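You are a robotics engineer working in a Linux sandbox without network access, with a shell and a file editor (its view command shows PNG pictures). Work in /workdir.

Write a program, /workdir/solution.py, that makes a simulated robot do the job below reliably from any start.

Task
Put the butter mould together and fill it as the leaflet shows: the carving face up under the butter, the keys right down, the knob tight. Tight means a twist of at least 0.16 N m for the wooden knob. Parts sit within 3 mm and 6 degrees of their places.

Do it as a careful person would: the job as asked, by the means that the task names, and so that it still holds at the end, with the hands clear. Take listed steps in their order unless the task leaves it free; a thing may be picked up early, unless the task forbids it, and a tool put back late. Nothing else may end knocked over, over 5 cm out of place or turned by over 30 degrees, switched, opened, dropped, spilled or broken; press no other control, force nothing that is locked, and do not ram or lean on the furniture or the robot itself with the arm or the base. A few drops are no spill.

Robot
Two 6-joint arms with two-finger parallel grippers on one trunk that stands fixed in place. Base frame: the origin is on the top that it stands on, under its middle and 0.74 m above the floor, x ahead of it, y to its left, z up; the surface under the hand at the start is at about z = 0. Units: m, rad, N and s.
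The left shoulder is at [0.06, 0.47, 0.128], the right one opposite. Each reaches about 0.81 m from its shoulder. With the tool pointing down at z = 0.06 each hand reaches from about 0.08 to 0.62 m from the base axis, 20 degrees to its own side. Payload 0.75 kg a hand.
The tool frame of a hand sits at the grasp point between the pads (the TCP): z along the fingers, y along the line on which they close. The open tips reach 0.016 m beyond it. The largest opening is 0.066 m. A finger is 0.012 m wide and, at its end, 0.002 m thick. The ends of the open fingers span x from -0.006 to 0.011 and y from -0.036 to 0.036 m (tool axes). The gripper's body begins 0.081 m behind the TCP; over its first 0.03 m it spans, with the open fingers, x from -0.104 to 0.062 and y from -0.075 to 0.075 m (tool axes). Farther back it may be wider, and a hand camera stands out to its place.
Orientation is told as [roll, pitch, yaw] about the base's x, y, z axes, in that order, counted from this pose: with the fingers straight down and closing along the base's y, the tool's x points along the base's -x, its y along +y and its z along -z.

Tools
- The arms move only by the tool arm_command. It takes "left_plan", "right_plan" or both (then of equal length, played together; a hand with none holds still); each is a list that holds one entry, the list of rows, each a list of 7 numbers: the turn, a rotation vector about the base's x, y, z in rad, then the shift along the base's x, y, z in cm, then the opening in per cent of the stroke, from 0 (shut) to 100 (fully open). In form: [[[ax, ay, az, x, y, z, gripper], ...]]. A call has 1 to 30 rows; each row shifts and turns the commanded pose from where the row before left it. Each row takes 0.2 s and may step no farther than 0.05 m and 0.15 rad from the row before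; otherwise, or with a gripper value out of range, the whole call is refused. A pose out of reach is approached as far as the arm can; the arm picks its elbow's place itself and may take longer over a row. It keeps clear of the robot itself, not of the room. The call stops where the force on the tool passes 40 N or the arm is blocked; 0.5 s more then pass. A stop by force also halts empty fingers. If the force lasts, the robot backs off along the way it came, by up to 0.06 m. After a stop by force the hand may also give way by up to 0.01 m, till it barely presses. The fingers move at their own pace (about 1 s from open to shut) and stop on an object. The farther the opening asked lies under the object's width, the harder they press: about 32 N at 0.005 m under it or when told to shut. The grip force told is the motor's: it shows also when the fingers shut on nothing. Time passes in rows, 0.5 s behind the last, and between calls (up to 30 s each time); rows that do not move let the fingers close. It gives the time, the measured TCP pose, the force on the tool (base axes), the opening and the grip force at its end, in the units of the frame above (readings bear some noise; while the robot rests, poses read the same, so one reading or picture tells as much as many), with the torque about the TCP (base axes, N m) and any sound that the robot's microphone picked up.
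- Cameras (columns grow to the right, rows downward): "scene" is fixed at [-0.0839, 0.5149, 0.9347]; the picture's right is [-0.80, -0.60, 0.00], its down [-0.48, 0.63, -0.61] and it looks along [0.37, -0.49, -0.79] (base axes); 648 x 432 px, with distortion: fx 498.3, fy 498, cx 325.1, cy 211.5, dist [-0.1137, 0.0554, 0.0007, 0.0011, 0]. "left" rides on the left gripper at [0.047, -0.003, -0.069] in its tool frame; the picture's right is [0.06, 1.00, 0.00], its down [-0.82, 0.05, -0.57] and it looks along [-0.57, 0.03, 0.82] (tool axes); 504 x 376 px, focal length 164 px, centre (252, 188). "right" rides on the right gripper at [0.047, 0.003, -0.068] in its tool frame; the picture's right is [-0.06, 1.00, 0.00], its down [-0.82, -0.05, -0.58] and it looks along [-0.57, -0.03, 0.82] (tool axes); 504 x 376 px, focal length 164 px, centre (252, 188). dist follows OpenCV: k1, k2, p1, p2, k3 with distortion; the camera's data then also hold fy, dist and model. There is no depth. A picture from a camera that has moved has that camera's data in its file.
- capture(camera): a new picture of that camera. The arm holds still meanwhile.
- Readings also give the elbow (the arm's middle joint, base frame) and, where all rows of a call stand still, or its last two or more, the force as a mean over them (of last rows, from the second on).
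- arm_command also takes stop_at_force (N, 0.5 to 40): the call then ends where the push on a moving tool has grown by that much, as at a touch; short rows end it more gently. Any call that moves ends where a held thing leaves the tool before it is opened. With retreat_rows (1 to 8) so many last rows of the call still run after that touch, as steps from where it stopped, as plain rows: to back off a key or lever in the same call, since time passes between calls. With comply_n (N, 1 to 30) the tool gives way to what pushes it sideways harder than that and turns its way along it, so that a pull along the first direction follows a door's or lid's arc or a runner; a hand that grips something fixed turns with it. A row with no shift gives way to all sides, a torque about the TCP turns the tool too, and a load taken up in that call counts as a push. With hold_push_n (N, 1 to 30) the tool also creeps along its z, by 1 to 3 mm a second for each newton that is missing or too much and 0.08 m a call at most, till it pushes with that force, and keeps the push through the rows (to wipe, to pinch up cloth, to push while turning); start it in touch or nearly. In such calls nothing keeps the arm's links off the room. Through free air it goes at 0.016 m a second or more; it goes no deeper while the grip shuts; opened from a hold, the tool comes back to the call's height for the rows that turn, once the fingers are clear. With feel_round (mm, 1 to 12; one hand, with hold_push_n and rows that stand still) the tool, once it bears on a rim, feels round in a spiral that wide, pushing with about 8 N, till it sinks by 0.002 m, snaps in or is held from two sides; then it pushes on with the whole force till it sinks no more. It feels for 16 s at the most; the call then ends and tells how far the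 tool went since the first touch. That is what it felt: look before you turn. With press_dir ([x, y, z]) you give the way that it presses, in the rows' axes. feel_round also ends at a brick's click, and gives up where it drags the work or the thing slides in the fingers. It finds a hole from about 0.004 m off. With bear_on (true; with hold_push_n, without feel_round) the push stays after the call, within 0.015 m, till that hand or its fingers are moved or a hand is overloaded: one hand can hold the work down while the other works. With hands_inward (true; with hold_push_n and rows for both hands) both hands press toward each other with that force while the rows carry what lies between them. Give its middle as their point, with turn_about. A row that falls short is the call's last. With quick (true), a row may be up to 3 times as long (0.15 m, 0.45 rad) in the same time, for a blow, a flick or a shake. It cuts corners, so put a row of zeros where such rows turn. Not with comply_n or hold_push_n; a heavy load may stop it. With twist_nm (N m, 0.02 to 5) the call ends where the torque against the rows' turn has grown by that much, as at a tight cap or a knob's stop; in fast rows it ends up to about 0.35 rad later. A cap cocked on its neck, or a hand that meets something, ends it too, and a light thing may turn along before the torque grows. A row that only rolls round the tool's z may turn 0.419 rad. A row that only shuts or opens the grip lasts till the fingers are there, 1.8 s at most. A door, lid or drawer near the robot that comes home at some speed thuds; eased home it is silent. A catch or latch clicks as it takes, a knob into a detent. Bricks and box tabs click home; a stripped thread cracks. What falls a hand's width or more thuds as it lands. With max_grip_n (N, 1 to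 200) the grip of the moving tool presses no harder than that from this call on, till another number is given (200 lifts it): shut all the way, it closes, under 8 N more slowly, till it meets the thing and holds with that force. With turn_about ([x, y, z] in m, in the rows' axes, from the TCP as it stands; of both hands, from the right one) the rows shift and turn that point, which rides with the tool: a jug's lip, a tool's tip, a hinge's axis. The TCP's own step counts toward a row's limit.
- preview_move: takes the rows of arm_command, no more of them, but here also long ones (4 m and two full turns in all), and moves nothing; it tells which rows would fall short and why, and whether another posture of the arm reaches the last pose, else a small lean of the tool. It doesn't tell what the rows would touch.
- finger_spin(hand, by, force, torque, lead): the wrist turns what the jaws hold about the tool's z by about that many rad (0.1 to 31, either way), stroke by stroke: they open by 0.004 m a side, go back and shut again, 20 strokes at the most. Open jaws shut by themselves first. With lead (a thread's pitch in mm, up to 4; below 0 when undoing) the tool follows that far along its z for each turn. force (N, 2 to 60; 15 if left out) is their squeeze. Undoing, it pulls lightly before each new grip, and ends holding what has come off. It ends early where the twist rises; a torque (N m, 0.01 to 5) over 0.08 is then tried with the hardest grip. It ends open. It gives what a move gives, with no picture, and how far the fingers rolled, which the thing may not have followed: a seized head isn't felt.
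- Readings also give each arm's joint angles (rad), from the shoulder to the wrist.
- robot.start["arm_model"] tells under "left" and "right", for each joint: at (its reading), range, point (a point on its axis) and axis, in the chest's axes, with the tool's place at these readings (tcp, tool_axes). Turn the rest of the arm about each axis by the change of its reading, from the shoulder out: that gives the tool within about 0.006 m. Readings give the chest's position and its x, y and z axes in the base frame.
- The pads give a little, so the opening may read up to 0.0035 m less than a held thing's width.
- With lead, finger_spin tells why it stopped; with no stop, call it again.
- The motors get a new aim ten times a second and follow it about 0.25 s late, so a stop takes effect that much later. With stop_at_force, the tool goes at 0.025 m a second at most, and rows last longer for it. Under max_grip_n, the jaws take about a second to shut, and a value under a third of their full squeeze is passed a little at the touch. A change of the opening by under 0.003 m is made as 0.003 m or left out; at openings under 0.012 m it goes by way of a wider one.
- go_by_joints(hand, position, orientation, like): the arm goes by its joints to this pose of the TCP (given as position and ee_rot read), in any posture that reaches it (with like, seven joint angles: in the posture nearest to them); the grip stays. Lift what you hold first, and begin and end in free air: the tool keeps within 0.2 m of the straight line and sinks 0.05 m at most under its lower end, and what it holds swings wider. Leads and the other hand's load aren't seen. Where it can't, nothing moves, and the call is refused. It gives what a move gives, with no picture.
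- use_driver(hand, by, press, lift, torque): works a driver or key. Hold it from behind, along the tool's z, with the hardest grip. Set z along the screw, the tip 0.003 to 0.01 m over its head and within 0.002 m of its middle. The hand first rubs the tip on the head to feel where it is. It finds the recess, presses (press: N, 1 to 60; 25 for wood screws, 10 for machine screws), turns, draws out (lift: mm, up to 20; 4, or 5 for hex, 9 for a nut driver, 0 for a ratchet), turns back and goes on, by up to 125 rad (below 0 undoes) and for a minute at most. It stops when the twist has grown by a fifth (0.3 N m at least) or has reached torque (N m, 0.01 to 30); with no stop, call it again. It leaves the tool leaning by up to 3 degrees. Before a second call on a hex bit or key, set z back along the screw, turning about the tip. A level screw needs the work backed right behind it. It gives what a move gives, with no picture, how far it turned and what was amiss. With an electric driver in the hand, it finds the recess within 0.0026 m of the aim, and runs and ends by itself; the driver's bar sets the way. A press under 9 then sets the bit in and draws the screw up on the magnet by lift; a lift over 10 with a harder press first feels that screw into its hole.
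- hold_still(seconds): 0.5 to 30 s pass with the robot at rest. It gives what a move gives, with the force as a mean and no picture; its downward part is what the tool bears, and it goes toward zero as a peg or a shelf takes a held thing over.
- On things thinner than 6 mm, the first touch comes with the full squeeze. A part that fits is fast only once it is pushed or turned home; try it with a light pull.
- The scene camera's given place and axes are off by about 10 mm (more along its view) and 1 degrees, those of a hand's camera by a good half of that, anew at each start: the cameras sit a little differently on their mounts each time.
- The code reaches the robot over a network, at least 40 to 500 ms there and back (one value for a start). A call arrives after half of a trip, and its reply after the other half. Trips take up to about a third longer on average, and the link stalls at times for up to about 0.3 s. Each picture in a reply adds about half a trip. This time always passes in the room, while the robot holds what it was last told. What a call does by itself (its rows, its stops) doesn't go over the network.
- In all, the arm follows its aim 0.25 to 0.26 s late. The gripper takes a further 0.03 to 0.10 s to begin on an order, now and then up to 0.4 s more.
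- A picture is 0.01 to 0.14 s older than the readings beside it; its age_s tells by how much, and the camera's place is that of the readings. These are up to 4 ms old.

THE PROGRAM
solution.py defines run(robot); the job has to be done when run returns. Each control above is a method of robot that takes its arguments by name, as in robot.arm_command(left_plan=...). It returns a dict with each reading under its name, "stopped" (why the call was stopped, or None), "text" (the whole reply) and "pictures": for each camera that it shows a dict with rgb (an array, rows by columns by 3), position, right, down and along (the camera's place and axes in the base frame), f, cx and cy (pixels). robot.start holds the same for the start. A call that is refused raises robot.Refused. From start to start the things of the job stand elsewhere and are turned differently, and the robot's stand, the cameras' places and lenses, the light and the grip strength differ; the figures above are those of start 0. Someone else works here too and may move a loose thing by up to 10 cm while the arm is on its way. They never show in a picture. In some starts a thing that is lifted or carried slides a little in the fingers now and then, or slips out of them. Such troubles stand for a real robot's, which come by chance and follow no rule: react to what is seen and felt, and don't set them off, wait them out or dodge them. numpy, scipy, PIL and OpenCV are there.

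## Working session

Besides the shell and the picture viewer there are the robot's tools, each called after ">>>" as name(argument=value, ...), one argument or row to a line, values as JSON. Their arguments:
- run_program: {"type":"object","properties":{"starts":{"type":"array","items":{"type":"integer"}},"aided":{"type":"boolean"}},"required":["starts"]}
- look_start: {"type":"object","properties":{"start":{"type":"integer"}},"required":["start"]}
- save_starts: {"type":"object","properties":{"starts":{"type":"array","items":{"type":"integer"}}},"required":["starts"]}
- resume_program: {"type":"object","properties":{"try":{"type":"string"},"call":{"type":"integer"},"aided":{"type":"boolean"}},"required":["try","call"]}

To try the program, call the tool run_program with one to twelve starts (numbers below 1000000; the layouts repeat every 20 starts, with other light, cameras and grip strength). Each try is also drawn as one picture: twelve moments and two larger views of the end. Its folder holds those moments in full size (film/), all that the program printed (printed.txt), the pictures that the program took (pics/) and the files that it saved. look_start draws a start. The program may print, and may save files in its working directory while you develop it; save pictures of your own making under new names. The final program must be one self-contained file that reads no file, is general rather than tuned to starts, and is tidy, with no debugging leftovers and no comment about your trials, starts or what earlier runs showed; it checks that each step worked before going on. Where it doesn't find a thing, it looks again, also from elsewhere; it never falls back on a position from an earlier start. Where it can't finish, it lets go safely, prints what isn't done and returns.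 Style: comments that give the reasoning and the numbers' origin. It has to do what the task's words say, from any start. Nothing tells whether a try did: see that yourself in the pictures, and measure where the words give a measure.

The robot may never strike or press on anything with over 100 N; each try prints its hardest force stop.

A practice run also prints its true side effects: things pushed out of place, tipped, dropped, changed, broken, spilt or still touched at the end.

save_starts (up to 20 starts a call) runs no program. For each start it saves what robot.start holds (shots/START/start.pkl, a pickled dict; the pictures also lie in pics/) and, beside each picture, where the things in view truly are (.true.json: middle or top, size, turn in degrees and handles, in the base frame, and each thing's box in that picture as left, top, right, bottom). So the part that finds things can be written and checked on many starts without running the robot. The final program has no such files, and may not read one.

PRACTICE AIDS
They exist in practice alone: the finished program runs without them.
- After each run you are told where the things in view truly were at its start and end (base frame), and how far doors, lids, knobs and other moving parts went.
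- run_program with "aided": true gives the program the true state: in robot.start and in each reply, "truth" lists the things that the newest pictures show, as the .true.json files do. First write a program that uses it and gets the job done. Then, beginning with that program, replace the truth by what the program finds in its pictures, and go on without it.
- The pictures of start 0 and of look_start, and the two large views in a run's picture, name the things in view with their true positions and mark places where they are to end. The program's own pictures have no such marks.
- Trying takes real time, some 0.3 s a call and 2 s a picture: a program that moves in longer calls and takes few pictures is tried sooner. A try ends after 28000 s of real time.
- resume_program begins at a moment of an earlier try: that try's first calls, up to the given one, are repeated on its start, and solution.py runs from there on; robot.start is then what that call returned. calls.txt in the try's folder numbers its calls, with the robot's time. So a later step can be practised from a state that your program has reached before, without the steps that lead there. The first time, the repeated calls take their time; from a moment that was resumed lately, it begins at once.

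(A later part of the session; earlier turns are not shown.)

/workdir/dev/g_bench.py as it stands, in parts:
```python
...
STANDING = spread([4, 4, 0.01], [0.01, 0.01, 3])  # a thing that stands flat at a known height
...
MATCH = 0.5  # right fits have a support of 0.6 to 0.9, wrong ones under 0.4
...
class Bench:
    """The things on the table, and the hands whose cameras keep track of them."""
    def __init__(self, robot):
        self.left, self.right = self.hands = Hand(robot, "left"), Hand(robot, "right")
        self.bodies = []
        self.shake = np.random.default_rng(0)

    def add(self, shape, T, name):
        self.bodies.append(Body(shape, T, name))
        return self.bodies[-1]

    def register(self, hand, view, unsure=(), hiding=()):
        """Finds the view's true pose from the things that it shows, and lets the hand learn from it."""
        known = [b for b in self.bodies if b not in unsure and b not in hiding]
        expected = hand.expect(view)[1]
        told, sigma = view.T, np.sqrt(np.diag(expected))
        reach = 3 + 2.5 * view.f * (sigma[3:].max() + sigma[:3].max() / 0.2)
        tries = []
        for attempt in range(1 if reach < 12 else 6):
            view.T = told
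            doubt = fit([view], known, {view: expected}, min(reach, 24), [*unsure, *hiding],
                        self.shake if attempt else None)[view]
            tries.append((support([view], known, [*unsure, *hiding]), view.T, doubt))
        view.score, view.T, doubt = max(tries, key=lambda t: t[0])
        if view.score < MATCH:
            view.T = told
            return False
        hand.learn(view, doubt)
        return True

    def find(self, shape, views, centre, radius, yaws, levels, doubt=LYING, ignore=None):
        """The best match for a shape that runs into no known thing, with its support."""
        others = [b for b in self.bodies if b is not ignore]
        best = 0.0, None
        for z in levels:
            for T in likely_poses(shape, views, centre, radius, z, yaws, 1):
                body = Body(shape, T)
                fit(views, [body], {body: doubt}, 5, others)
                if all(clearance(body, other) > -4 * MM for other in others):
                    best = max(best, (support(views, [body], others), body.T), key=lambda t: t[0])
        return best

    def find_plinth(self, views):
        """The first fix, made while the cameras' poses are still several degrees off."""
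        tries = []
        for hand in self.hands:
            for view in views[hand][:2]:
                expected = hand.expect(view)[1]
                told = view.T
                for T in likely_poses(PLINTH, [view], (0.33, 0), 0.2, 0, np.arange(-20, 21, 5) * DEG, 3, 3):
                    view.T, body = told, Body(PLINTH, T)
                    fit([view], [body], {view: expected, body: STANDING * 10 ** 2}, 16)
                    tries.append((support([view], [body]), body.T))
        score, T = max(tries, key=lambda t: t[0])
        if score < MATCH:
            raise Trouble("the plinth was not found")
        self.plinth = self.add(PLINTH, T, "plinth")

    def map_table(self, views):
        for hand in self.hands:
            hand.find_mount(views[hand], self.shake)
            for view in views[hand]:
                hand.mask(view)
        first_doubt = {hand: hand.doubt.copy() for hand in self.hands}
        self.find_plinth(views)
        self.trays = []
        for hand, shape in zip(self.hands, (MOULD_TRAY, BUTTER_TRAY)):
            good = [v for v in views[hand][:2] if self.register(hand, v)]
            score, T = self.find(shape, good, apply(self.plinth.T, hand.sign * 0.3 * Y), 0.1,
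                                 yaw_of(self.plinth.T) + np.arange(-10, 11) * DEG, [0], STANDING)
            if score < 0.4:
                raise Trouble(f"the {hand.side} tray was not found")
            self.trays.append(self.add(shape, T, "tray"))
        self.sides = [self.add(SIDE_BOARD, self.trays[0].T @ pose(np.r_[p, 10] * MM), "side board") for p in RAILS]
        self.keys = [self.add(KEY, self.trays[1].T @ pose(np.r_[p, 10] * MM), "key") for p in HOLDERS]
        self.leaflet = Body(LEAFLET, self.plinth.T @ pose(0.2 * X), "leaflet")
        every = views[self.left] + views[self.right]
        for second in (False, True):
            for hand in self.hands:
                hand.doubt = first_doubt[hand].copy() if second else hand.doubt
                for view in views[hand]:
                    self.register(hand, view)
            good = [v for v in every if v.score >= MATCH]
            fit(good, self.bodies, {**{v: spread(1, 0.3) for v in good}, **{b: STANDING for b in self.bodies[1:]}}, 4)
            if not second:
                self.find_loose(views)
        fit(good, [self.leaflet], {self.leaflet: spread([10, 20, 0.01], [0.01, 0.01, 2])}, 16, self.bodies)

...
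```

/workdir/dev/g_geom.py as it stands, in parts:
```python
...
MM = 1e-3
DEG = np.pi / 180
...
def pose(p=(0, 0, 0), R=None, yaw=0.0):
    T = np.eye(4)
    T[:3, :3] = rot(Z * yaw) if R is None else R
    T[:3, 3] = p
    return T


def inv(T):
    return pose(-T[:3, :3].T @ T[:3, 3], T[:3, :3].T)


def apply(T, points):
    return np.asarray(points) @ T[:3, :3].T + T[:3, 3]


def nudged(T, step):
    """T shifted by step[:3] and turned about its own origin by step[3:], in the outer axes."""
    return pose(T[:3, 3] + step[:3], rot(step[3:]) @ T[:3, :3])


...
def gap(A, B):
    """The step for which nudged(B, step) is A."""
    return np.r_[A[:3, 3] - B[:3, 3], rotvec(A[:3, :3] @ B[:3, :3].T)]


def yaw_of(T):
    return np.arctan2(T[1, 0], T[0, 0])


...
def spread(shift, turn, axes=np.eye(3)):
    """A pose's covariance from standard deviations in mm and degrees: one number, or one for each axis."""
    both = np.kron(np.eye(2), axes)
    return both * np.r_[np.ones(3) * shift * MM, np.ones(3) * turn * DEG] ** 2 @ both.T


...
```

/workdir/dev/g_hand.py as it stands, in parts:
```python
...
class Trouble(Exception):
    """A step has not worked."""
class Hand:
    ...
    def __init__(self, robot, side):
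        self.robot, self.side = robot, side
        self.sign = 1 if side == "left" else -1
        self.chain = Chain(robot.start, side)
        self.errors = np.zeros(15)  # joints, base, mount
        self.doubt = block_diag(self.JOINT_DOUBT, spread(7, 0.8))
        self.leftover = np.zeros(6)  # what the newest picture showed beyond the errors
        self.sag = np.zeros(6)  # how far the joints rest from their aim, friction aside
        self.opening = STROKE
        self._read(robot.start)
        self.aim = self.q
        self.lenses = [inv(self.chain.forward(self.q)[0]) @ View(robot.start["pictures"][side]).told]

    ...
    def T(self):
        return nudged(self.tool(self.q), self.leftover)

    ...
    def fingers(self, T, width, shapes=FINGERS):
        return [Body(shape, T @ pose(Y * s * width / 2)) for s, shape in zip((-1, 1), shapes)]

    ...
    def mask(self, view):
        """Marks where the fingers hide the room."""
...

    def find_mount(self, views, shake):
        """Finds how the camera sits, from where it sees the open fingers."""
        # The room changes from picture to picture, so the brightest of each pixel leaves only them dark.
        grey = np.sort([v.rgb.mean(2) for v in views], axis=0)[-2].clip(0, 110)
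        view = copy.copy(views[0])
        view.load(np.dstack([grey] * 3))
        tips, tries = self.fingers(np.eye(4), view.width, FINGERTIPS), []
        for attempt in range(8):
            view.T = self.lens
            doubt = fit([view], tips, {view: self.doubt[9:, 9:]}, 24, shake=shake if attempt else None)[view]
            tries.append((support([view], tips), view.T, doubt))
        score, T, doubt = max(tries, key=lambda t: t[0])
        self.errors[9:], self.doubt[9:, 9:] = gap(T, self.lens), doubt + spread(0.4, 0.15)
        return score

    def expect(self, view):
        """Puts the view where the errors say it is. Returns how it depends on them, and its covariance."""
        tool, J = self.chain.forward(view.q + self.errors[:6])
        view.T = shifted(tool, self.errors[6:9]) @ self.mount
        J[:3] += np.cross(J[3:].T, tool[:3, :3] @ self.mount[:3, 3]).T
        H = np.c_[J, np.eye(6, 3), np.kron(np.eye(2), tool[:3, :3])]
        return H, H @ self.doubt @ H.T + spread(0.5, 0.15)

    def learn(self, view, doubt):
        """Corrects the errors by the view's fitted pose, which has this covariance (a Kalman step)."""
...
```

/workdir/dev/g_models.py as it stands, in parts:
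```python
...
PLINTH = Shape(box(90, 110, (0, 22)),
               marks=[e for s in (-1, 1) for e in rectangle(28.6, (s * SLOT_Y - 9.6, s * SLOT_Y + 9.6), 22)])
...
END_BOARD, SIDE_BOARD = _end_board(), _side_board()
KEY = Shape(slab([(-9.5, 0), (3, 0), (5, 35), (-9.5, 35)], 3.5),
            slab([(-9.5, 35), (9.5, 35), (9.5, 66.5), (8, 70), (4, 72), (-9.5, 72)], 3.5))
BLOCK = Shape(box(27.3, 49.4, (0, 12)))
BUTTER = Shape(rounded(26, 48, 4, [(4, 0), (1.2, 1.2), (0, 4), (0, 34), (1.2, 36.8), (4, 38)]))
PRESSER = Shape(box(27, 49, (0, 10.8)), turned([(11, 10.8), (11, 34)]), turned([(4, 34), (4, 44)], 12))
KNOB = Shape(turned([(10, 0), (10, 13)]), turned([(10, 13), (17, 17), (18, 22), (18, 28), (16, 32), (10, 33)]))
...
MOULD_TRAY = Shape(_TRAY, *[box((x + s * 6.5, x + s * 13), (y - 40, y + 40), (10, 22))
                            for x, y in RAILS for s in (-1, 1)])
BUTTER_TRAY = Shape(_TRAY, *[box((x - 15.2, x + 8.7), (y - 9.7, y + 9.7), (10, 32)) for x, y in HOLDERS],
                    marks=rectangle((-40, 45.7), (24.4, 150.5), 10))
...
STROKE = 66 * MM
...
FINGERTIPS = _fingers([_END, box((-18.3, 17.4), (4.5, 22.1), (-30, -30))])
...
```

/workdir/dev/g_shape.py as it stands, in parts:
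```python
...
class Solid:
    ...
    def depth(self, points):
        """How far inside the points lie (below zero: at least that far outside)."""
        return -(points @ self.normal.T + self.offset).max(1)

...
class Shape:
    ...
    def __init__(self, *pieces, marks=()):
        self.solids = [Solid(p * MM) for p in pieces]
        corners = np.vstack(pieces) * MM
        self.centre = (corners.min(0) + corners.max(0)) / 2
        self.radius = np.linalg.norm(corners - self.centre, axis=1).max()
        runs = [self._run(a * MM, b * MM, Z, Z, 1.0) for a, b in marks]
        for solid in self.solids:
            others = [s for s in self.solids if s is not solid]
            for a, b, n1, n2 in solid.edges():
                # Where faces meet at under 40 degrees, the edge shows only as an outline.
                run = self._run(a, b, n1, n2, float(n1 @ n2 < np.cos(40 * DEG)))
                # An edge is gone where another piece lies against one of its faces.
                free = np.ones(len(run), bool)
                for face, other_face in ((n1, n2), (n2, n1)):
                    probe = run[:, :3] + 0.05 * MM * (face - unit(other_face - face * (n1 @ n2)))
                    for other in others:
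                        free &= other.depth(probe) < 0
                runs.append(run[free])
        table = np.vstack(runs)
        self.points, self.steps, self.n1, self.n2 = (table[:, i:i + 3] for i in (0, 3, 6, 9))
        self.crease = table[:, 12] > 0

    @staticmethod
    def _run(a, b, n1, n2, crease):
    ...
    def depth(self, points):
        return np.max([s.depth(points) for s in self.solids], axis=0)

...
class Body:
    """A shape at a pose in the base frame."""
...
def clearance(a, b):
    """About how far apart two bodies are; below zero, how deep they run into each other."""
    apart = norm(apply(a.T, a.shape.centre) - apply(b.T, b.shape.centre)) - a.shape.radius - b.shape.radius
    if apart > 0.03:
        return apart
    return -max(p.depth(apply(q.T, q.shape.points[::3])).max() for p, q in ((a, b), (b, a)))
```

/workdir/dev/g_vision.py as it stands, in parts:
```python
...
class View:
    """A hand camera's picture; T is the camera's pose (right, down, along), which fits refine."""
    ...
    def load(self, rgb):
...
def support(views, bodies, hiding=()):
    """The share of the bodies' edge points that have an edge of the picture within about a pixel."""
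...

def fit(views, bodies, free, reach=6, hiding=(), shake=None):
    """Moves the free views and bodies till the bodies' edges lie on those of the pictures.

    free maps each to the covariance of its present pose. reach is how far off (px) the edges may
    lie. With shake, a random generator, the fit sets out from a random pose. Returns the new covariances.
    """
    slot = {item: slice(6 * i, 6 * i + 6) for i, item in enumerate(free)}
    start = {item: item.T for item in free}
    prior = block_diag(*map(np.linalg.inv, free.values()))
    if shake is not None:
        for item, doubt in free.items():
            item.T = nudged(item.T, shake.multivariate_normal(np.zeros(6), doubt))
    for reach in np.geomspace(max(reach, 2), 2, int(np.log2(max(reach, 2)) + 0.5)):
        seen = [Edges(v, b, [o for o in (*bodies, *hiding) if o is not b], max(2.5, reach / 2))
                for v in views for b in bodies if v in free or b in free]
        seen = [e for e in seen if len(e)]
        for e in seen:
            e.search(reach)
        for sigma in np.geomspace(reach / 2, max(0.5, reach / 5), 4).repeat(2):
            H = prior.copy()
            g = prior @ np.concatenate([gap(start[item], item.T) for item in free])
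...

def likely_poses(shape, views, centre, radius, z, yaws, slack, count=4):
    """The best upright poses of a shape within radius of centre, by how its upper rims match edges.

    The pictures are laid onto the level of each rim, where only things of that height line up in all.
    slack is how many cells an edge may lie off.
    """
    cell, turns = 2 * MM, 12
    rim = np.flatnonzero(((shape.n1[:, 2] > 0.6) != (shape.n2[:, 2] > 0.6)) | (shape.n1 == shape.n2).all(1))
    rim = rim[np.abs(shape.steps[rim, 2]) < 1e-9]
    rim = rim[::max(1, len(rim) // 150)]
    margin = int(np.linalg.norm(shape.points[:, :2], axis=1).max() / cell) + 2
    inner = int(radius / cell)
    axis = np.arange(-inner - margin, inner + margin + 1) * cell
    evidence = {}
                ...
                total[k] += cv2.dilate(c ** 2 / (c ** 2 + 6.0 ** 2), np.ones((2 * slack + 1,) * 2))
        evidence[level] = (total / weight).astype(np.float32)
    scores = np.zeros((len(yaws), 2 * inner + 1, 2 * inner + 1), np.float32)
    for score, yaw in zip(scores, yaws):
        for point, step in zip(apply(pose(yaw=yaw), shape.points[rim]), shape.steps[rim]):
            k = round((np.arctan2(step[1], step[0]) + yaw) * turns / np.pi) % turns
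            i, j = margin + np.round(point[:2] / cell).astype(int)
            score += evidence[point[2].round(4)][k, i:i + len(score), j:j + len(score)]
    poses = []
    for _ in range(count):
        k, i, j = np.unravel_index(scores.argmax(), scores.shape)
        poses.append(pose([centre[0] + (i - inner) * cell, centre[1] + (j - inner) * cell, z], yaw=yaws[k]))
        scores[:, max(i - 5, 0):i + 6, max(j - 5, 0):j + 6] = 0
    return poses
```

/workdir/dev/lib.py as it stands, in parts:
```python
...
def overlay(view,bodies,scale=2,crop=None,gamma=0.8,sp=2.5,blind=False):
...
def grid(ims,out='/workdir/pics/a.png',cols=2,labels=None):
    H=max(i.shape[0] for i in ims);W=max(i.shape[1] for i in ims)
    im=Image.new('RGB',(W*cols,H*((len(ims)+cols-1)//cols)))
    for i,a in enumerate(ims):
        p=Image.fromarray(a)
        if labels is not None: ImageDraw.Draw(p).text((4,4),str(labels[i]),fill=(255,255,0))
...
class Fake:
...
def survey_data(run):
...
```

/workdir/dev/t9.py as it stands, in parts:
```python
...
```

View /workdir/start0/pics/000_scene.png

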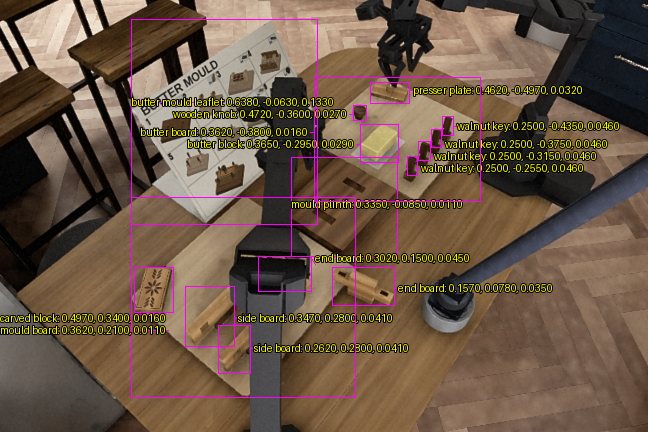

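```bash
cd /workdir; cat dev/lay.py; OMP_NUM_THREADS=1 python3 dev/lay.py; python3 -c "
import json
t=json.load(open('shots/0/pics/000_scene.true.json'))
for x in t['things']: print(x)
print({k:v for k,v in t.items() if k!='things'})
"; ls runs; ls pics
```

```text
exec(open('/workdir/dev/lib.py').read())
for s in range(20):
    T=start_truth(s);y0=[t for t in T if t['name']=='mould plinth'][0]['centre'][1]
    o=f'{s:2d} y0={y0*1000:4.0f}'
    for t in T:
        n={'end board':'E','carved block':'C','butter block':'B','presser plate':'P','wooden knob':'K'}.get(t['name'])
        if n:
            c=t['centre'];o+=f" {n}({c[0]*1000:.0f},{(c[1]-y0)*1000:.0f},z{t['foot_top_z'][0]*1000:.0f},{wrap(t['yaw']+90,180):.0f}{',t%d'%t['tilt'] if t['tilt'] else ''})"
    print(o)
 0 y0= -85 E(302,235,z10,0) E(157,163,z0,9) C(497,425,z10,36) B(365,-210,z10,0) P(462,-412,z10,-73) K(472,-275,z10,0)
 1 y0=  15 E(302,235,z10,0) E(302,165,z10,0) C(453,262,z10,-66) B(365,-210,z10,0) P(334,-346,z10,20) K(472,-275,z10,0)
 2 y0=  15 E(305,305,z10,89) E(302,165,z10,0) C(481,367,z10,41) B(365,-210,z10,0) P(459,-394,z10,-74) K(440,-275,z10,-65)
 3 y0=  15 E(302,235,z10,0) E(218,151,z10,-1) C(488,313,z10,-53) B(463,-177,z10,24) P(389,-446,z10,-78) K(472,-275,z10,0)
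 4 y0=  15 E(302,235,z10,0) E(302,330,z10,87) C(479,296,z10,65) B(422,-176,z10,-75) P(502,-339,z10,-90) K(472,-275,z10,0)
 5 y0=  15 E(301,397,z10,-88) E(302,165,z10,0) C(482,326,z10,-29) B(472,-103,z0,-2,t9) P(385,-403,z10,75) K(472,-275,z10,0)
 6 y0=  15 E(302,235,z10,0) E(302,165,z10,0) C(506,373,z10,-58) B(428,-179,z10,19) P(502,-360,z10,-66) K(472,-275,z10,0)
 7 y0= -85 E(302,235,z10,0) E(302,165,z10,0) C(450,389,z10,-9) B(344,-162,z10,72) P(374,-434,z10,-13) K(396,-274,z10,53)
 8 y0=  15 E(302,235,z10,0) E(293,146,z10,-14) C(449,229,z10,29) B(371,-178,z10,-88) P(361,-335,z10,-64) K(455,-282,z10,38)
 9 y0= -85 E(302,235,z10,0) E(220,443,z10,83) C(455,290,z10,-6) B(464,-184,z10,2) P(328,-458,z10,-25) K(386,-277,z10,-30)
10 y0=  15 E(302,235,z10,0) E(158,148,z0,-5) C(464,256,z10,-2) B(383,-191,z10,86) P(386,-392,z10,-76) K(472,-275,z10,0)
11 y0=  65 E(302,235,z10,0) E(283,174,z10,-5) C(468,231,z10,22) B(466,-188,z10,-31) P(453,-413,z10,-77) K(472,-275,z10,0)
12 y0=  15 E(302,235,z10,0) E(302,165,z10,0) C(468,246,z10,37) B(404,-165,z10,86) P(346,-394,z10,13) K(438,-287,z10,-77)
13 y0=  15 E(302,235,z10,0) E(162,134,z0,17) C(481,274,z10,20) B(343,-199,z10,86) P(370,-392,z10,-7) K(472,-275,z10,0)
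14 y0= -85 E(302,235,z10,0) E(213,148,z10,4) C(452,264,z10,-59) B(386,-214,z10,-62) P(467,-378,z10,-19) K(472,-275,z10,0)
15 y0=  65 E(302,235,z10,0) E(302,165,z10,0) C(499,363,z10,33) B(393,-152,z10,-90) P(328,-459,z10,-74) K(442,-285,z10,-18)
16 y0=  65 E(302,235,z10,0) E(302,165,z10,0) C(486,420,z10,86) B(355,-199,z10,-13) P(404,-397,z10,83) K(472,-275,z10,0)
17 y0=  15 E(305,289,z10,87) E(178,126,z0,71) C(419,373,z10,80) B(411,-204,z10,-90) P(358,-424,z10,80) K(472,-275,z10,0)
18 y0=  15 E(302,235,z10,0) E(302,165,z10,0) C(490,327,z10,12) B(425,-179,z10,88) P(401,-356,z10,-4) K(472,-275,z10,0)
19 y0= -85 E(302,235,z10,0) E(297,461,z10,-85) C(505,281,z10,46) B(365,-210,z10,0) P(508,-371,z10,-41) K(472,-275,z10,0)
{'name': 'mould plinth', 'centre': [0.335, -0.085, 0.011], 'size': [0.22, 0.18, 0.022], 'yaw': -90.0, 'tilt': 0, 'foot_top_z': [0.0, 0.022], 'box': [291, 157, 397, 256]}
{'name': 'end board', 'centre': [0.302, 0.15, 0.045], 'size': [0.018, 0.128, 0.07], 'yaw': -90.0, 'tilt': 0, 'foot_top_z': [0.01, 0.08], 'box': [258, 256, 311, 291]}
{'name': 'side board', 'centre': [0.262, 0.28, 0.041], 'size': [0.18, 0.012, 0.062], 'yaw': -90.0, 'tilt': 0, 'foot_top_z': [0.01, 0.072], 'box': [218, 325, 250, 373]}
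{'name': 'end board', 'centre': [0.157, 0.078, 0.035], 'size': [0.018, 0.128, 0.07], 'yaw': -81.0, 'tilt': 0, 'foot_top_z': [0.0, 0.07], 'box': [332, 267, 394, 305]}
{'name': 'side board', 'centre': [0.347, 0.28, 0.041], 'size': [0.18, 0.012, 0.062], 'yaw': -90.0, 'tilt': 0, 'foot_top_z': [0.01, 0.072], 'box': [185, 286, 234, 346]}
{'name': 'walnut key', 'centre': [0.25, -0.255, 0.046], 'size': [0.007, 0.019, 0.072], 'yaw': -90.0, 'tilt': 0, 'foot_top_z': [0.01, 0.082], 'box': [407, 156, 417, 175]}
{'name': 'walnut key', 'centre': [0.25, -0.315, 0.046], 'size': [0.007, 0.019, 0.072], 'yaw': -90.0, 'tilt': 0, 'foot_top_z': [0.01, 0.082], 'box': [418, 141, 430, 160]}
{'name': 'walnut key', 'centre': [0.25, -0.375, 0.046], 'size': [0.007, 0.019, 0.072], 'yaw': -90.0, 'tilt': 0, 'foot_top_z': [0.01, 0.082], 'box': [431, 129, 441, 147]}
{'name': 'walnut key', 'centre': [0.25, -0.435, 0.046], 'size': [0.007, 0.019, 0.072], 'yaw': -90.0, 'tilt': 0, 'foot_top_z': [0.01, 0.082], 'box': [442, 116, 453, 135]}
{'name': 'carved block', 'centre': [0.497, 0.34, 0.016], 'size': [0.099, 0.055, 0.012], 'yaw': -54.0, 'tilt': 0, 'foot_top_z': [0.01, 0.022], 'box': [134, 267, 173, 312]}
{'name': 'butter block', 'centre': [0.365, -0.295, 0.029], 'size': [0.096, 0.052, 0.038], 'yaw': -90.0, 'tilt': 0, 'foot_top_z': [0.01, 0.048], 'box': [360, 124, 398, 162]}
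{'name': 'presser plate', 'centre': [0.462, -0.497, 0.032], 'size': [0.098, 0.054, 0.044], 'yaw': -163.0, 'tilt': 0, 'foot_top_z': [0.01, 0.054], 'box': [370, 82, 409, 103]}
{'name': 'wooden knob', 'centre': [0.472, -0.36, 0.027], 'size': [0.036, 0.036, 0.033], 'yaw': -90.0, 'tilt': 0, 'foot_top_z': [0.01, 0.043], 'box': [353, 105, 366, 120]}
{'name': 'mould board', 'centre': [0.362, 0.21, 0.011], 'size': [0.35, 0.33, 0.022], 'yaw': -90.0, 'tilt': 0, 'foot_top_z': [0.0, 0.022], 'box': [131, 197, 355, 397]}
{'name': 'butter board', 'centre': [0.362, -0.38, 0.016], 'size': [0.35, 0.33, 0.032], 'yaw': -90.0, 'tilt': 0, 'foot_top_z': [0.0, 0.032], 'box': [314, 77, 480, 201]}
{'name': 'butter mould leaflet', 'centre': [0.638, -0.063, 0.133], 'size': [0.42, 0.193, 0.265], 'yaw': -90.0, 'tilt': 0, 'foot_top_z': [0.0, 0.265], 'box': [131, 19, 317, 224]}
{'time_s': 0.0}
002_start18
003_start18
004_start18
005_start15
006_start1
006_start15
006_start3
007_start1
007_start15
007_start18
008_start1
009_start1
010_start1
011_start1
012_start1
013_start0
013_start1
013_start2
013_start3
013_start4
013_start5
013_start6
013_start7
013_start8
013_start9
a.png
b.png
c.png
sheet0.png
sheet1.png
```

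```bash
cd /workdir; python3 - <<'E'
import re
p='dev/g_shape.py';s=open(p).read()
s=s.replace("""        self.crease = table[:, 12] > 0
""","""        self.crease = table[:, 12] > 0
        self.probes = np.vstack([self.points[::3], [s.centre for s in self.solids]])  # for collision tests
""")
s=s.replace("apply(q.T, q.shape.points[::3])","apply(q.T, q.shape.probes)")
open(p,'w').write(s)
p='dev/g_vision.py';s=open(p).read()
s=s.replace("def likely_poses(shape, views, centre, radius, z, yaws, slack, count=4):","def likely_poses(shape, views, centre, radius, z, yaws, slack, count=4, taken=()):")
s=s.replace("    slack is how many cells an edge may lie off.\n","    slack is how many cells an edge may lie off. The places of the bodies in taken are left out.\n")
s=s.replace("""    poses = []
    for _ in range(count):
""","""    places = ground[margin:-margin, margin:-margin].reshape(-1, 3) * [1, 1, 0] + Z * (z + 5 * MM)
    for body in taken:
        scores[:, (body.depth(places) > -7 * MM * (body.T[2, 3] > z - 3 * MM and len(body.shape.solids) < 99)).reshape(scores.shape[1:])] = 0
    poses = []
    for _ in range(count):
""")
s=s.replace("""    places = ground[margin:-margin, margin:-margin].reshape(-1, 3) * [1, 1, 0] + Z * (z + 5 * MM)
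    for body in taken:
        scores[:, (body.depth(places) > -7 * MM * (body.T[2, 3] > z - 3 * MM and len(body.shape.solids) < 99)).reshape(scores.shape[1:])] = 0
""","""    places = ground[margin:-margin, margin:-margin].reshape(-1, 3) * [1, 1, 0] + Z * (z + 16 * MM)
    for body in taken:
        scores[:, body.depth(places).reshape(scores.shape[1:]) > -5 * MM] = 0
""")
open(p,'w').write(s)
p='dev/g_bench.py';s=open(p).read()
s=s.replace("for T in likely_poses(shape, views, centre, radius, z, yaws, 1):","for T in likely_poses(shape, views, centre, radius, z, yaws, 1, taken=others):")
open(p,'w').write(s)
E
(OMP_NUM_THREADS=1 python3 dev/t9.py 0 2 4 6 8 > /tmp/a.txt &  OMP_NUM_THREADS=1 python3 dev/t9.py 1 3 5 7 9 > /tmp/b.txt; wait); cat /tmp/a.txt /tmp/b.txt
```

```text
0 49s plinth [-5.69 -1.53 -7.68] views 0.76 0.84 leaf [546.07  22.98]
   end  0.78 -0.2,-0.4,0.2,0.6° end  0.77 -0.1,0.0,-0.1,-0.0° carv 0.80 0.5,0.7,-0.2,-0.0° butt 0.86 1.3,-0.4,-0.1,0.1° pres 0.81 0.8,-1.2,0.6,0.3° knob 0.82 1.8,-0.8,-1.5,1.9°
2 51s plinth [-11.57   0.15  28.04] views 0.79 0.83 leaf [542.61  -0.38]
   end  0.81 0.3,0.3,-0.1,-0.0° end  0.81 0.2,-0.0,0.2,0.1° carv 0.82 1.1,-0.0,-1.7,0.0° butt 0.86 0.8,-0.3,-0.3,0.1° pres 0.80 0.8,-1.5,0.4,0.3° knob 0.84 1.5,-0.5,-0.8,59.6°
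4 50s plinth [ 3.68 -4.76 20.72] views 0.79 0.83 leaf [542.78  -0.4 ]
   end  0.82 0.1,0.3,0.2,-0.0° end  0.82 0.2,0.6,0.3,-0.0° carv 0.84 0.6,0.6,-0.1,0.1° butt 0.86 0.5,-0.6,-0.0,0.1° pres 0.83 0.7,-1.1,0.5,0.0° knob 0.83 1.6,-0.9,-1.1,-6.1°
6 49s plinth [  7.69  -7.87 -41.53] views 0.76 0.81 leaf [542.35  -0.11]
   end  0.81 -0.2,0.3,0.1,0.1° end  0.81 -0.1,0.2,-0.0,0.1° carv 0.83 0.8,0.8,-0.4,0.1° butt 0.77 1.3,0.2,0.0,0.4° pres 0.80 0.8,-0.8,0.9,-0.5° knob 0.80 2.5,-0.8,-2.0,1.6°
8 45s plinth [  9.58   0.65 -30.7 ] views 0.74 0.78 leaf [542.22   0.36]
   end  0.77 0.2,-0.1,-0.1,0.0° end  0.77 0.0,0.1,-0.5,-0.3° carv 0.81 -0.1,0.3,-0.0,0.3° butt 0.83 0.1,0.6,0.2,-0.2° pres 0.76 -0.0,-0.3,0.3,-0.4° knob 0.78 1.6,0.1,-1.5,-36.5°
1 49s plinth [ 15.28 -10.39 -59.01] views 0.80 0.84 leaf [544.02   6.56]
   end  0.84 0.0,0.5,0.0,-0.0° end  0.82 0.1,0.4,-0.1,0.1° carv 0.84 0.3,0.8,-0.3,-0.3° butt 0.85 0.9,-0.2,-0.1,0.2° pres 0.83 0.2,-1.2,0.6,-0.1° knob 0.84 1.9,-0.6,-0.8,0.1°
3 51s plinth [-11.38   3.23 -30.77] views 0.80 0.82 leaf [542.75  -0.2 ]
   end  0.83 0.2,0.5,0.1,0.0° end  0.82 -0.1,0.5,-0.0,-0.1° carv 0.84 0.8,0.6,0.1,0.1° butt 0.85 1.4,0.2,0.3,-0.1° pres 0.79 0.2,-1.3,0.7,-0.3° knob 0.81 1.4,-0.3,-0.9,2.7°
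5 49s plinth [ 2.42 16.53 23.43] views 0.79 0.83 leaf [542.57  -0.15]
   end  0.84 -0.0,1.3,0.2,0.3° end  0.83 0.0,0.3,0.2,0.1° carv 0.86 0.5,1.0,-0.6,-0.6° butt 0.84 1.3,-2.7,7.3,0.9° pres 0.81 0.2,-0.9,0.1,-0.0° knob 0.81 1.9,-0.3,-1.2,-2.0°
7 49s plinth [ 4.26 -2.25 15.72] views 0.80 0.83 leaf [542.61   0.  ]
   end  0.80 0.2,0.4,-0.1,-0.0° end  0.83 0.2,0.3,0.3,0.0° carv 0.84 0.5,0.9,-0.0,0.0° butt 0.85 0.1,-0.5,0.1,-0.4° pres 0.83 0.3,-1.1,1.0,-0.0° knob 0.84 0.6,-1.3,-0.8,-49.3°
9 45s plinth [ 0.35  5.49 22.33] views 0.65 0.80 leaf [541.4   -2.39]
   end  0.80 -0.5,-0.3,-0.6,-1.9° end  0.79 6.1,2.9,-0.0,-1.9° carv 0.80 1.1,-5.2,-0.9,-2.2° butt 0.84 1.1,-0.8,-0.1,-0.0° pres 0.81 -1.1,-1.2,0.7,0.0° knob 0.83 0.1,-1.5,-1.0,29.9°
```

```bash
cd /workdir; cat > /tmp/v.py <<'E'
exec(open('/workdir/dev/lib.py').read())
V,B=pickle.load(open('/tmp/sv9.pkl','rb'))
M={'plinth':PLINTH,'end board':END_BOARD,'side board':SIDE_BOARD,'key':KEY,'carved block':BLOCK,'butter':BUTTER,'presser':PRESSER,'knob':KNOB}
tr=[MOULD_TRAY,BUTTER_TRAY]
bodies=[Body(M[n] if n in M else tr.pop(0),T,n) for n,T in B]
ims=[]
for rgb,T,blind,f in [V[i] for i in (2,3,8,7,1,4)]:
    v=View(dict(rgb=rgb,f=f,cx=252,cy=188,position=T[:3,3],right=T[:3,0],down=T[:3,1],along=T[:3,2]));v.blind=blind
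    ims.append(overlay(v,bodies,1.3))
grid(ims,cols=3)
for b in bodies: print(b.name,(inv(bodies[0].T)@b.T)[:3,3]*1000,yaw_of(inv(bodies[0].T)@b.T)/DEG)
E
python3 /tmp/v.py
```

```text
plinth [0. 0. 0.] -1.4147195299502082e-15
tray [ 28.35 292.85  -0.01] -1.9559300215486866
tray [  26.28 -295.54   -0.01] -0.14852326433423896
side board [-69.26 366.36  10.01] -1.8942356890386112
side board [ 15.92 363.38  10.01] -1.9876016996086918
key [ -84.38 -169.87    9.99] -1.116161443261466
key [ -85.65 -230.18    9.99] -1.2640440746819144
key [ -85.79 -290.41   10.  ] -0.2239861594077585
key [ -85.86 -350.33   10.  ] -1.4347489511721505
end board [-33.49 234.67   9.36] -1.878078346937373
end board [-108.93  445.91    9.96] 81.08438164180622
carved block [121.07 284.78   9.11] -8.215197227761132
butter [ 130.11 -184.79    9.93] 1.9775400194282495
presser [  -8.06 -459.16   10.68] -24.955457665028238
knob [  51.14 -278.52    9.02] -0.11508582202360414
```

View /workdir/pics/a.png

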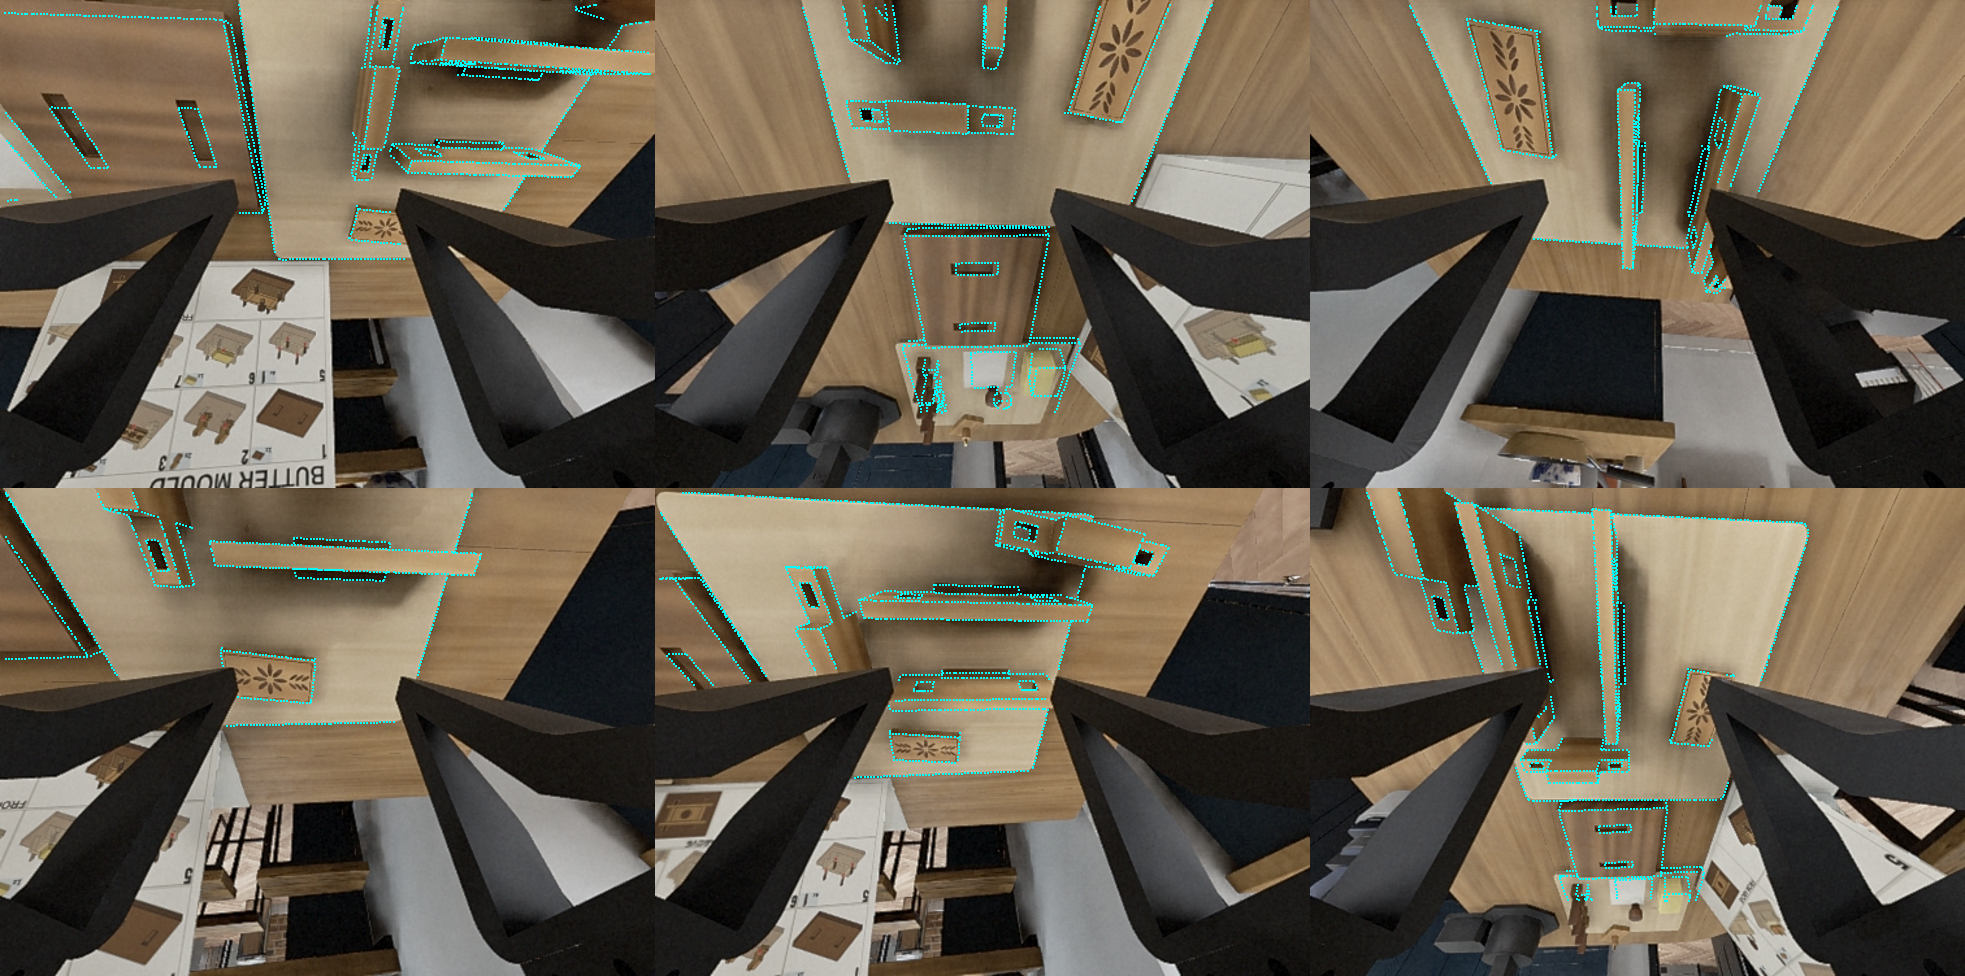

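```bash
cd /workdir; python3 - <<'E'
p='dev/g_vision.py';s=open(p).read()
s=s.replace("def fit(views, bodies, free, reach=6, hiding=(), shake=None):","def fit(views, bodies, free, reach=6, hiding=(), guess=None):")
s=s.replace("""    lie. With shake, a random generator, the fit sets out from a random pose. Returns the new covariances.
""","""    lie. guess may map some to another pose to set out from. Returns the new covariances.
""")
s=s.replace("""    if shake is not None:
        for item, doubt in free.items():
            item.T = nudged(item.T, shake.multivariate_normal(np.zeros(6), doubt))
""","""    for item, T in (guess or {}).items():
        item.T = T
""")
s=s.replace('''def likely_poses(''','''def best_fit(item, doubt, views, bodies, reach, hiding=(), guesses=()):
    """Fits one view or body from its present pose and from each guess. Returns support and covariance."""
    start, tries = item.T, []
    for T in (start, *guesses):
        item.T = start
        after = fit(views, bodies, {item: doubt}, reach, hiding, {item: T})[item]
        tries.append((support(views, bodies, hiding), item.T, after))
    score, item.T, after = max(tries, key=lambda t: t[0])
    return score, after


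def scatter(T, doubt, count):
    """Poses round T that are as widely spread as this covariance says."""
    return [nudged(T, step) for step in np.random.default_rng(0).multivariate_normal(np.zeros(6), doubt, count)]


def likely_poses(''')
open(p,'w').write(s)

p='dev/g_hand.py';s=open(p).read()
a=s.index("        tips, tries = self.fingers(");b=s.index("    def expect(")
s=s[:a]+'''        view.T, doubt = self.lens, self.doubt[9:, 9:]
        tips = self.fingers(np.eye(4), view.width, FINGERTIPS)
        doubt = best_fit(view, doubt, [view], tips, 24, guesses=scatter(view.T, doubt, 7))[1]
        self.errors[9:], self.doubt[9:, 9:] = gap(view.T, self.lens), doubt + spread(0.4, 0.15)

'''+s[b:]
s=s.replace("def find_mount(self, views, shake):","def find_mount(self, views):")
open(p,'w').write(s)

p='dev/g_bench.py';s=open(p).read()
a=s.index("    def register(");b=s.index("    def find(")
s=s[:a]+'''    def register(self, hand, view, unsure=(), guesses=()):
        """Finds the view's true pose from the things that it shows, and lets the hand learn from it."""
        known = [b for b in self.bodies if b not in unsure and b is not hand.load]
        expected = hand.expect(view)[1]
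        told, sigma = view.T, np.sqrt(np.diag(expected))
        reach = min(3 + 2.5 * view.f * (sigma[3:].max() + sigma[:3].max() / 0.2), 24)
        guesses = [*guesses, *scatter(told, expected, 5 * (reach > 12))]
        view.score, doubt = best_fit(view, expected, [view], known, reach, unsure, guesses)
        if view.score < MATCH:
            view.T = told
            return False
        hand.learn(view, doubt)
        return True

'''+s[b:]
a=s.index("    def find_plinth(");b=s.index("    def map_table(")
s=s[:a]+'''    def find_plinth(self, views):
        """The first fix, made while the cameras' poses are still several degrees off."""
        best = {}
        for hand in self.hands:
            tries = []
            for view in views[hand][:2]:
                expected = hand.expect(view)[1]
                told = view.T
                for T in likely_poses(PLINTH, [view], (0.33, 0), 0.2, 0, np.arange(-20, 21, 5) * DEG, 3, 3):
                    view.T, body = told, Body(PLINTH, T)
                    fit([view], [body], {view: expected, body: STANDING * 10 ** 2}, 16)
                    tries.append((support([view], [body]), body.T, view, inv(body.T) @ view.T))
            best[hand] = max(tries, key=lambda t: t[0])
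        score, T = max(best.values(), key=lambda t: t[0])[:2]
        if score < MATCH:
            raise Trouble("the plinth was not found")
        self.plinth = self.add(PLINTH, T, "plinth")
        for hand, (_, _, view, seen_from) in best.items():
            self.register(hand, view, guesses=[T @ seen_from])

'''+s[b:]
s=s.replace("hand.find_mount(views[hand], self.shake)","hand.find_mount(views[hand])").replace("        self.shake = np.random.default_rng(0)\n","")
s=s.replace("for second in (False, True):","for second in (False, True):")
open(p,'w').write(s)
p='dev/g_hand.py';s=open(p).read()
s=s.replace("        self.opening = STROKE\n","        self.opening = STROKE\n        self.load, self.hold = None, None  # the body in the fingers, and its pose in the tool's frame\n")
open(p,'w').write(s)
E
(OMP_NUM_THREADS=1 python3 dev/t9.py 0 7 > /tmp/a.txt &  OMP_NUM_THREADS=1 python3 dev/t9.py 9 1 > /tmp/b.txt; wait); cat /tmp/a.txt /tmp/b.txt
```

```text
0 47s plinth [-5.7  -1.48 -7.16] views 0.76 0.83 leaf [546.08  22.95]
   end  0.78 -0.1,-0.4,0.2,0.6° end  0.77 -0.0,0.1,-0.1,-0.0° carv 0.81 0.5,0.6,0.1,-0.1° butt 0.86 1.3,-0.3,-0.0,0.1° pres 0.81 0.7,-1.2,0.6,0.2° knob 0.82 1.8,-0.8,-1.5,2.0°
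7 47s plinth [ 5.62 -3.71 11.81] views 0.80 0.83 leaf [542.59  -0.01]
   end  0.80 0.3,0.5,-0.1,-0.0° end  0.83 0.2,0.2,0.3,0.0° carv 0.84 0.5,0.9,-0.1,0.0° butt 0.85 0.1,-0.5,0.2,-0.4° pres 0.83 0.2,-1.1,1.0,-0.0° knob 0.85 1.1,-1.5,-0.8,-51.5°
9 38s plinth [-1.42  5.5  24.7 ] views 0.57 0.72 leaf [542.48  -0.08]
   end  0.33 -39.5,-80.2,-0.0,-27.2° end  0.26 -204.2,-45.6,-1.2,71.2° carv 0.55 -2.3,19.8,1.5,-1.4° butt 0.85 1.8,-0.0,-0.1,0.5° pres 0.81 0.9,-1.1,0.7,0.4° knob 0.83 1.3,-1.2,-1.1,26.4°
1 49s plinth [ 15.32 -10.4  -58.2 ] views 0.80 0.84 leaf [544.01   6.56]
   end  0.84 0.0,0.5,0.0,-0.0° end  0.82 0.1,0.4,-0.1,0.1° carv 0.84 0.3,0.8,-0.3,-0.3° butt 0.85 1.0,-0.2,-0.1,0.2° pres 0.83 0.2,-1.2,0.7,-0.1° knob 0.84 2.0,-0.8,-1.1,-1.0°
```

```bash
cd /workdir; cat > /tmp/v.py <<'E'
exec(open('/workdir/dev/lib.py').read())
P,H,V=survey_data('013_start9')
B=Bench(Fake(P['start']));B.left,B.right=B.hands=H['left'],H['right']
views={H[k]:[V[k][i] for i in(2,3,8,7,1,4,5,6,0)] for k in H}
ims=[]
for hand in B.hands:
    hand.find_mount(views[hand]);print(hand.errors[9:]*1000)
    for v in views[hand]: hand.mask(v)
    for view in views[hand][:2]:
        expected = hand.expect(view)[1];told=view.T;tries=[]
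        for T in likely_poses(PLINTH, [view], (0.33, 0), 0.2, 0, np.arange(-20, 21, 5) * DEG, 3, 3):
            view.T, body = told, Body(PLINTH, T)
            fit([view], [body], {view: expected, body: STANDING * 10 ** 2}, 16)
            print(hand.side,T[:2,3]*1000,yaw_of(T)/DEG,support([view],[body]),body.T[:2,3]*1000,yaw_of(body.T)/DEG,gap(view.T,told)*1000)
            tries.append((support([view],[body]),overlay(view,[body],1.3)))
        ims.append(max(tries,key=lambda t:t[0])[1])
grid(ims)
E
OMP_NUM_THREADS=1 python3 /tmp/v.py
```

```text
[-10.66   5.28   2.17  -0.16  -1.74   7.51]
left [314. -98.] 0.0 0.6653908379861861 [343.96 -94.93] -1.1904559851929015 [  6.49 -10.55 -30.38   2.54 -65.92 -12.43]
left [ 316. -118.] 0.0 0.8033095954933314 [335.39 -79.65] -0.16267421112897537 [  0.38   1.38  -2.13  65.93 -59.77 -12.26]
left [314. -80.] 0.0 0.4305141998285729 [ 347.75 -120.09] -3.254824594003784 [  7.45  -5.5   -3.83 -64.23 -99.9   -6.56]
left [324.  66.] -20.0 0.24131746401813192 [312.25  72.2 ] -18.843962785650287 [-0.24  2.54  5.46 10.56  9.13  2.22]
left [330. 124.] -10.0 0.3425724753401566 [330.78 110.12] -3.2809360204512297 [ -3.44  -0.97   4.91 -32.66  21.75   2.44]
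left [324.  80.] -14.999999999999998 0.25753317908943113 [345.2   78.44] -12.062474449182615 [  5.11  -0.57  -5.27  16.51 -60.85  -7.22]
[-9.11  5.68  4.22 -3.95  6.91  9.6 ]
right [344. -82.] 0.0 0.8391701622615082 [335.41 -79.54] 1.2802763443418943 [-0.79  0.73  2.47 16.32 17.95 -1.35]
right [324. 154.] -10.0 0.4945628345514347 [293.88  89.15] -0.18755875075679942 [ -11.87  -18.41   27.84 -131.94   81.02   -8.07]
right [332. -88.] 5.0 0.8392577059941311 [333.58 -79.5 ] 1.4150665613005857 [-2.58  0.6   2.47 16.44 18.06  1.03]
right [340. -88.] 5.0 0.8342760328004615 [328.88 -85.67] 1.5037744340553663 [-2.54 -1.29  2.35  1.49 32.38 -3.95]
right [ 338. -100.] 0.0 0.5880144667938897 [ 328.87 -115.16] 1.930980201549594 [ -2.86  -6.74   1.54 -65.31  30.25   2.09]
right [340. -76.] 5.0 0.8342469686309785 [328.23 -84.2 ] 1.6148636723658847 [-3.07  0.2   2.37  1.31 32.36 -2.01]
```

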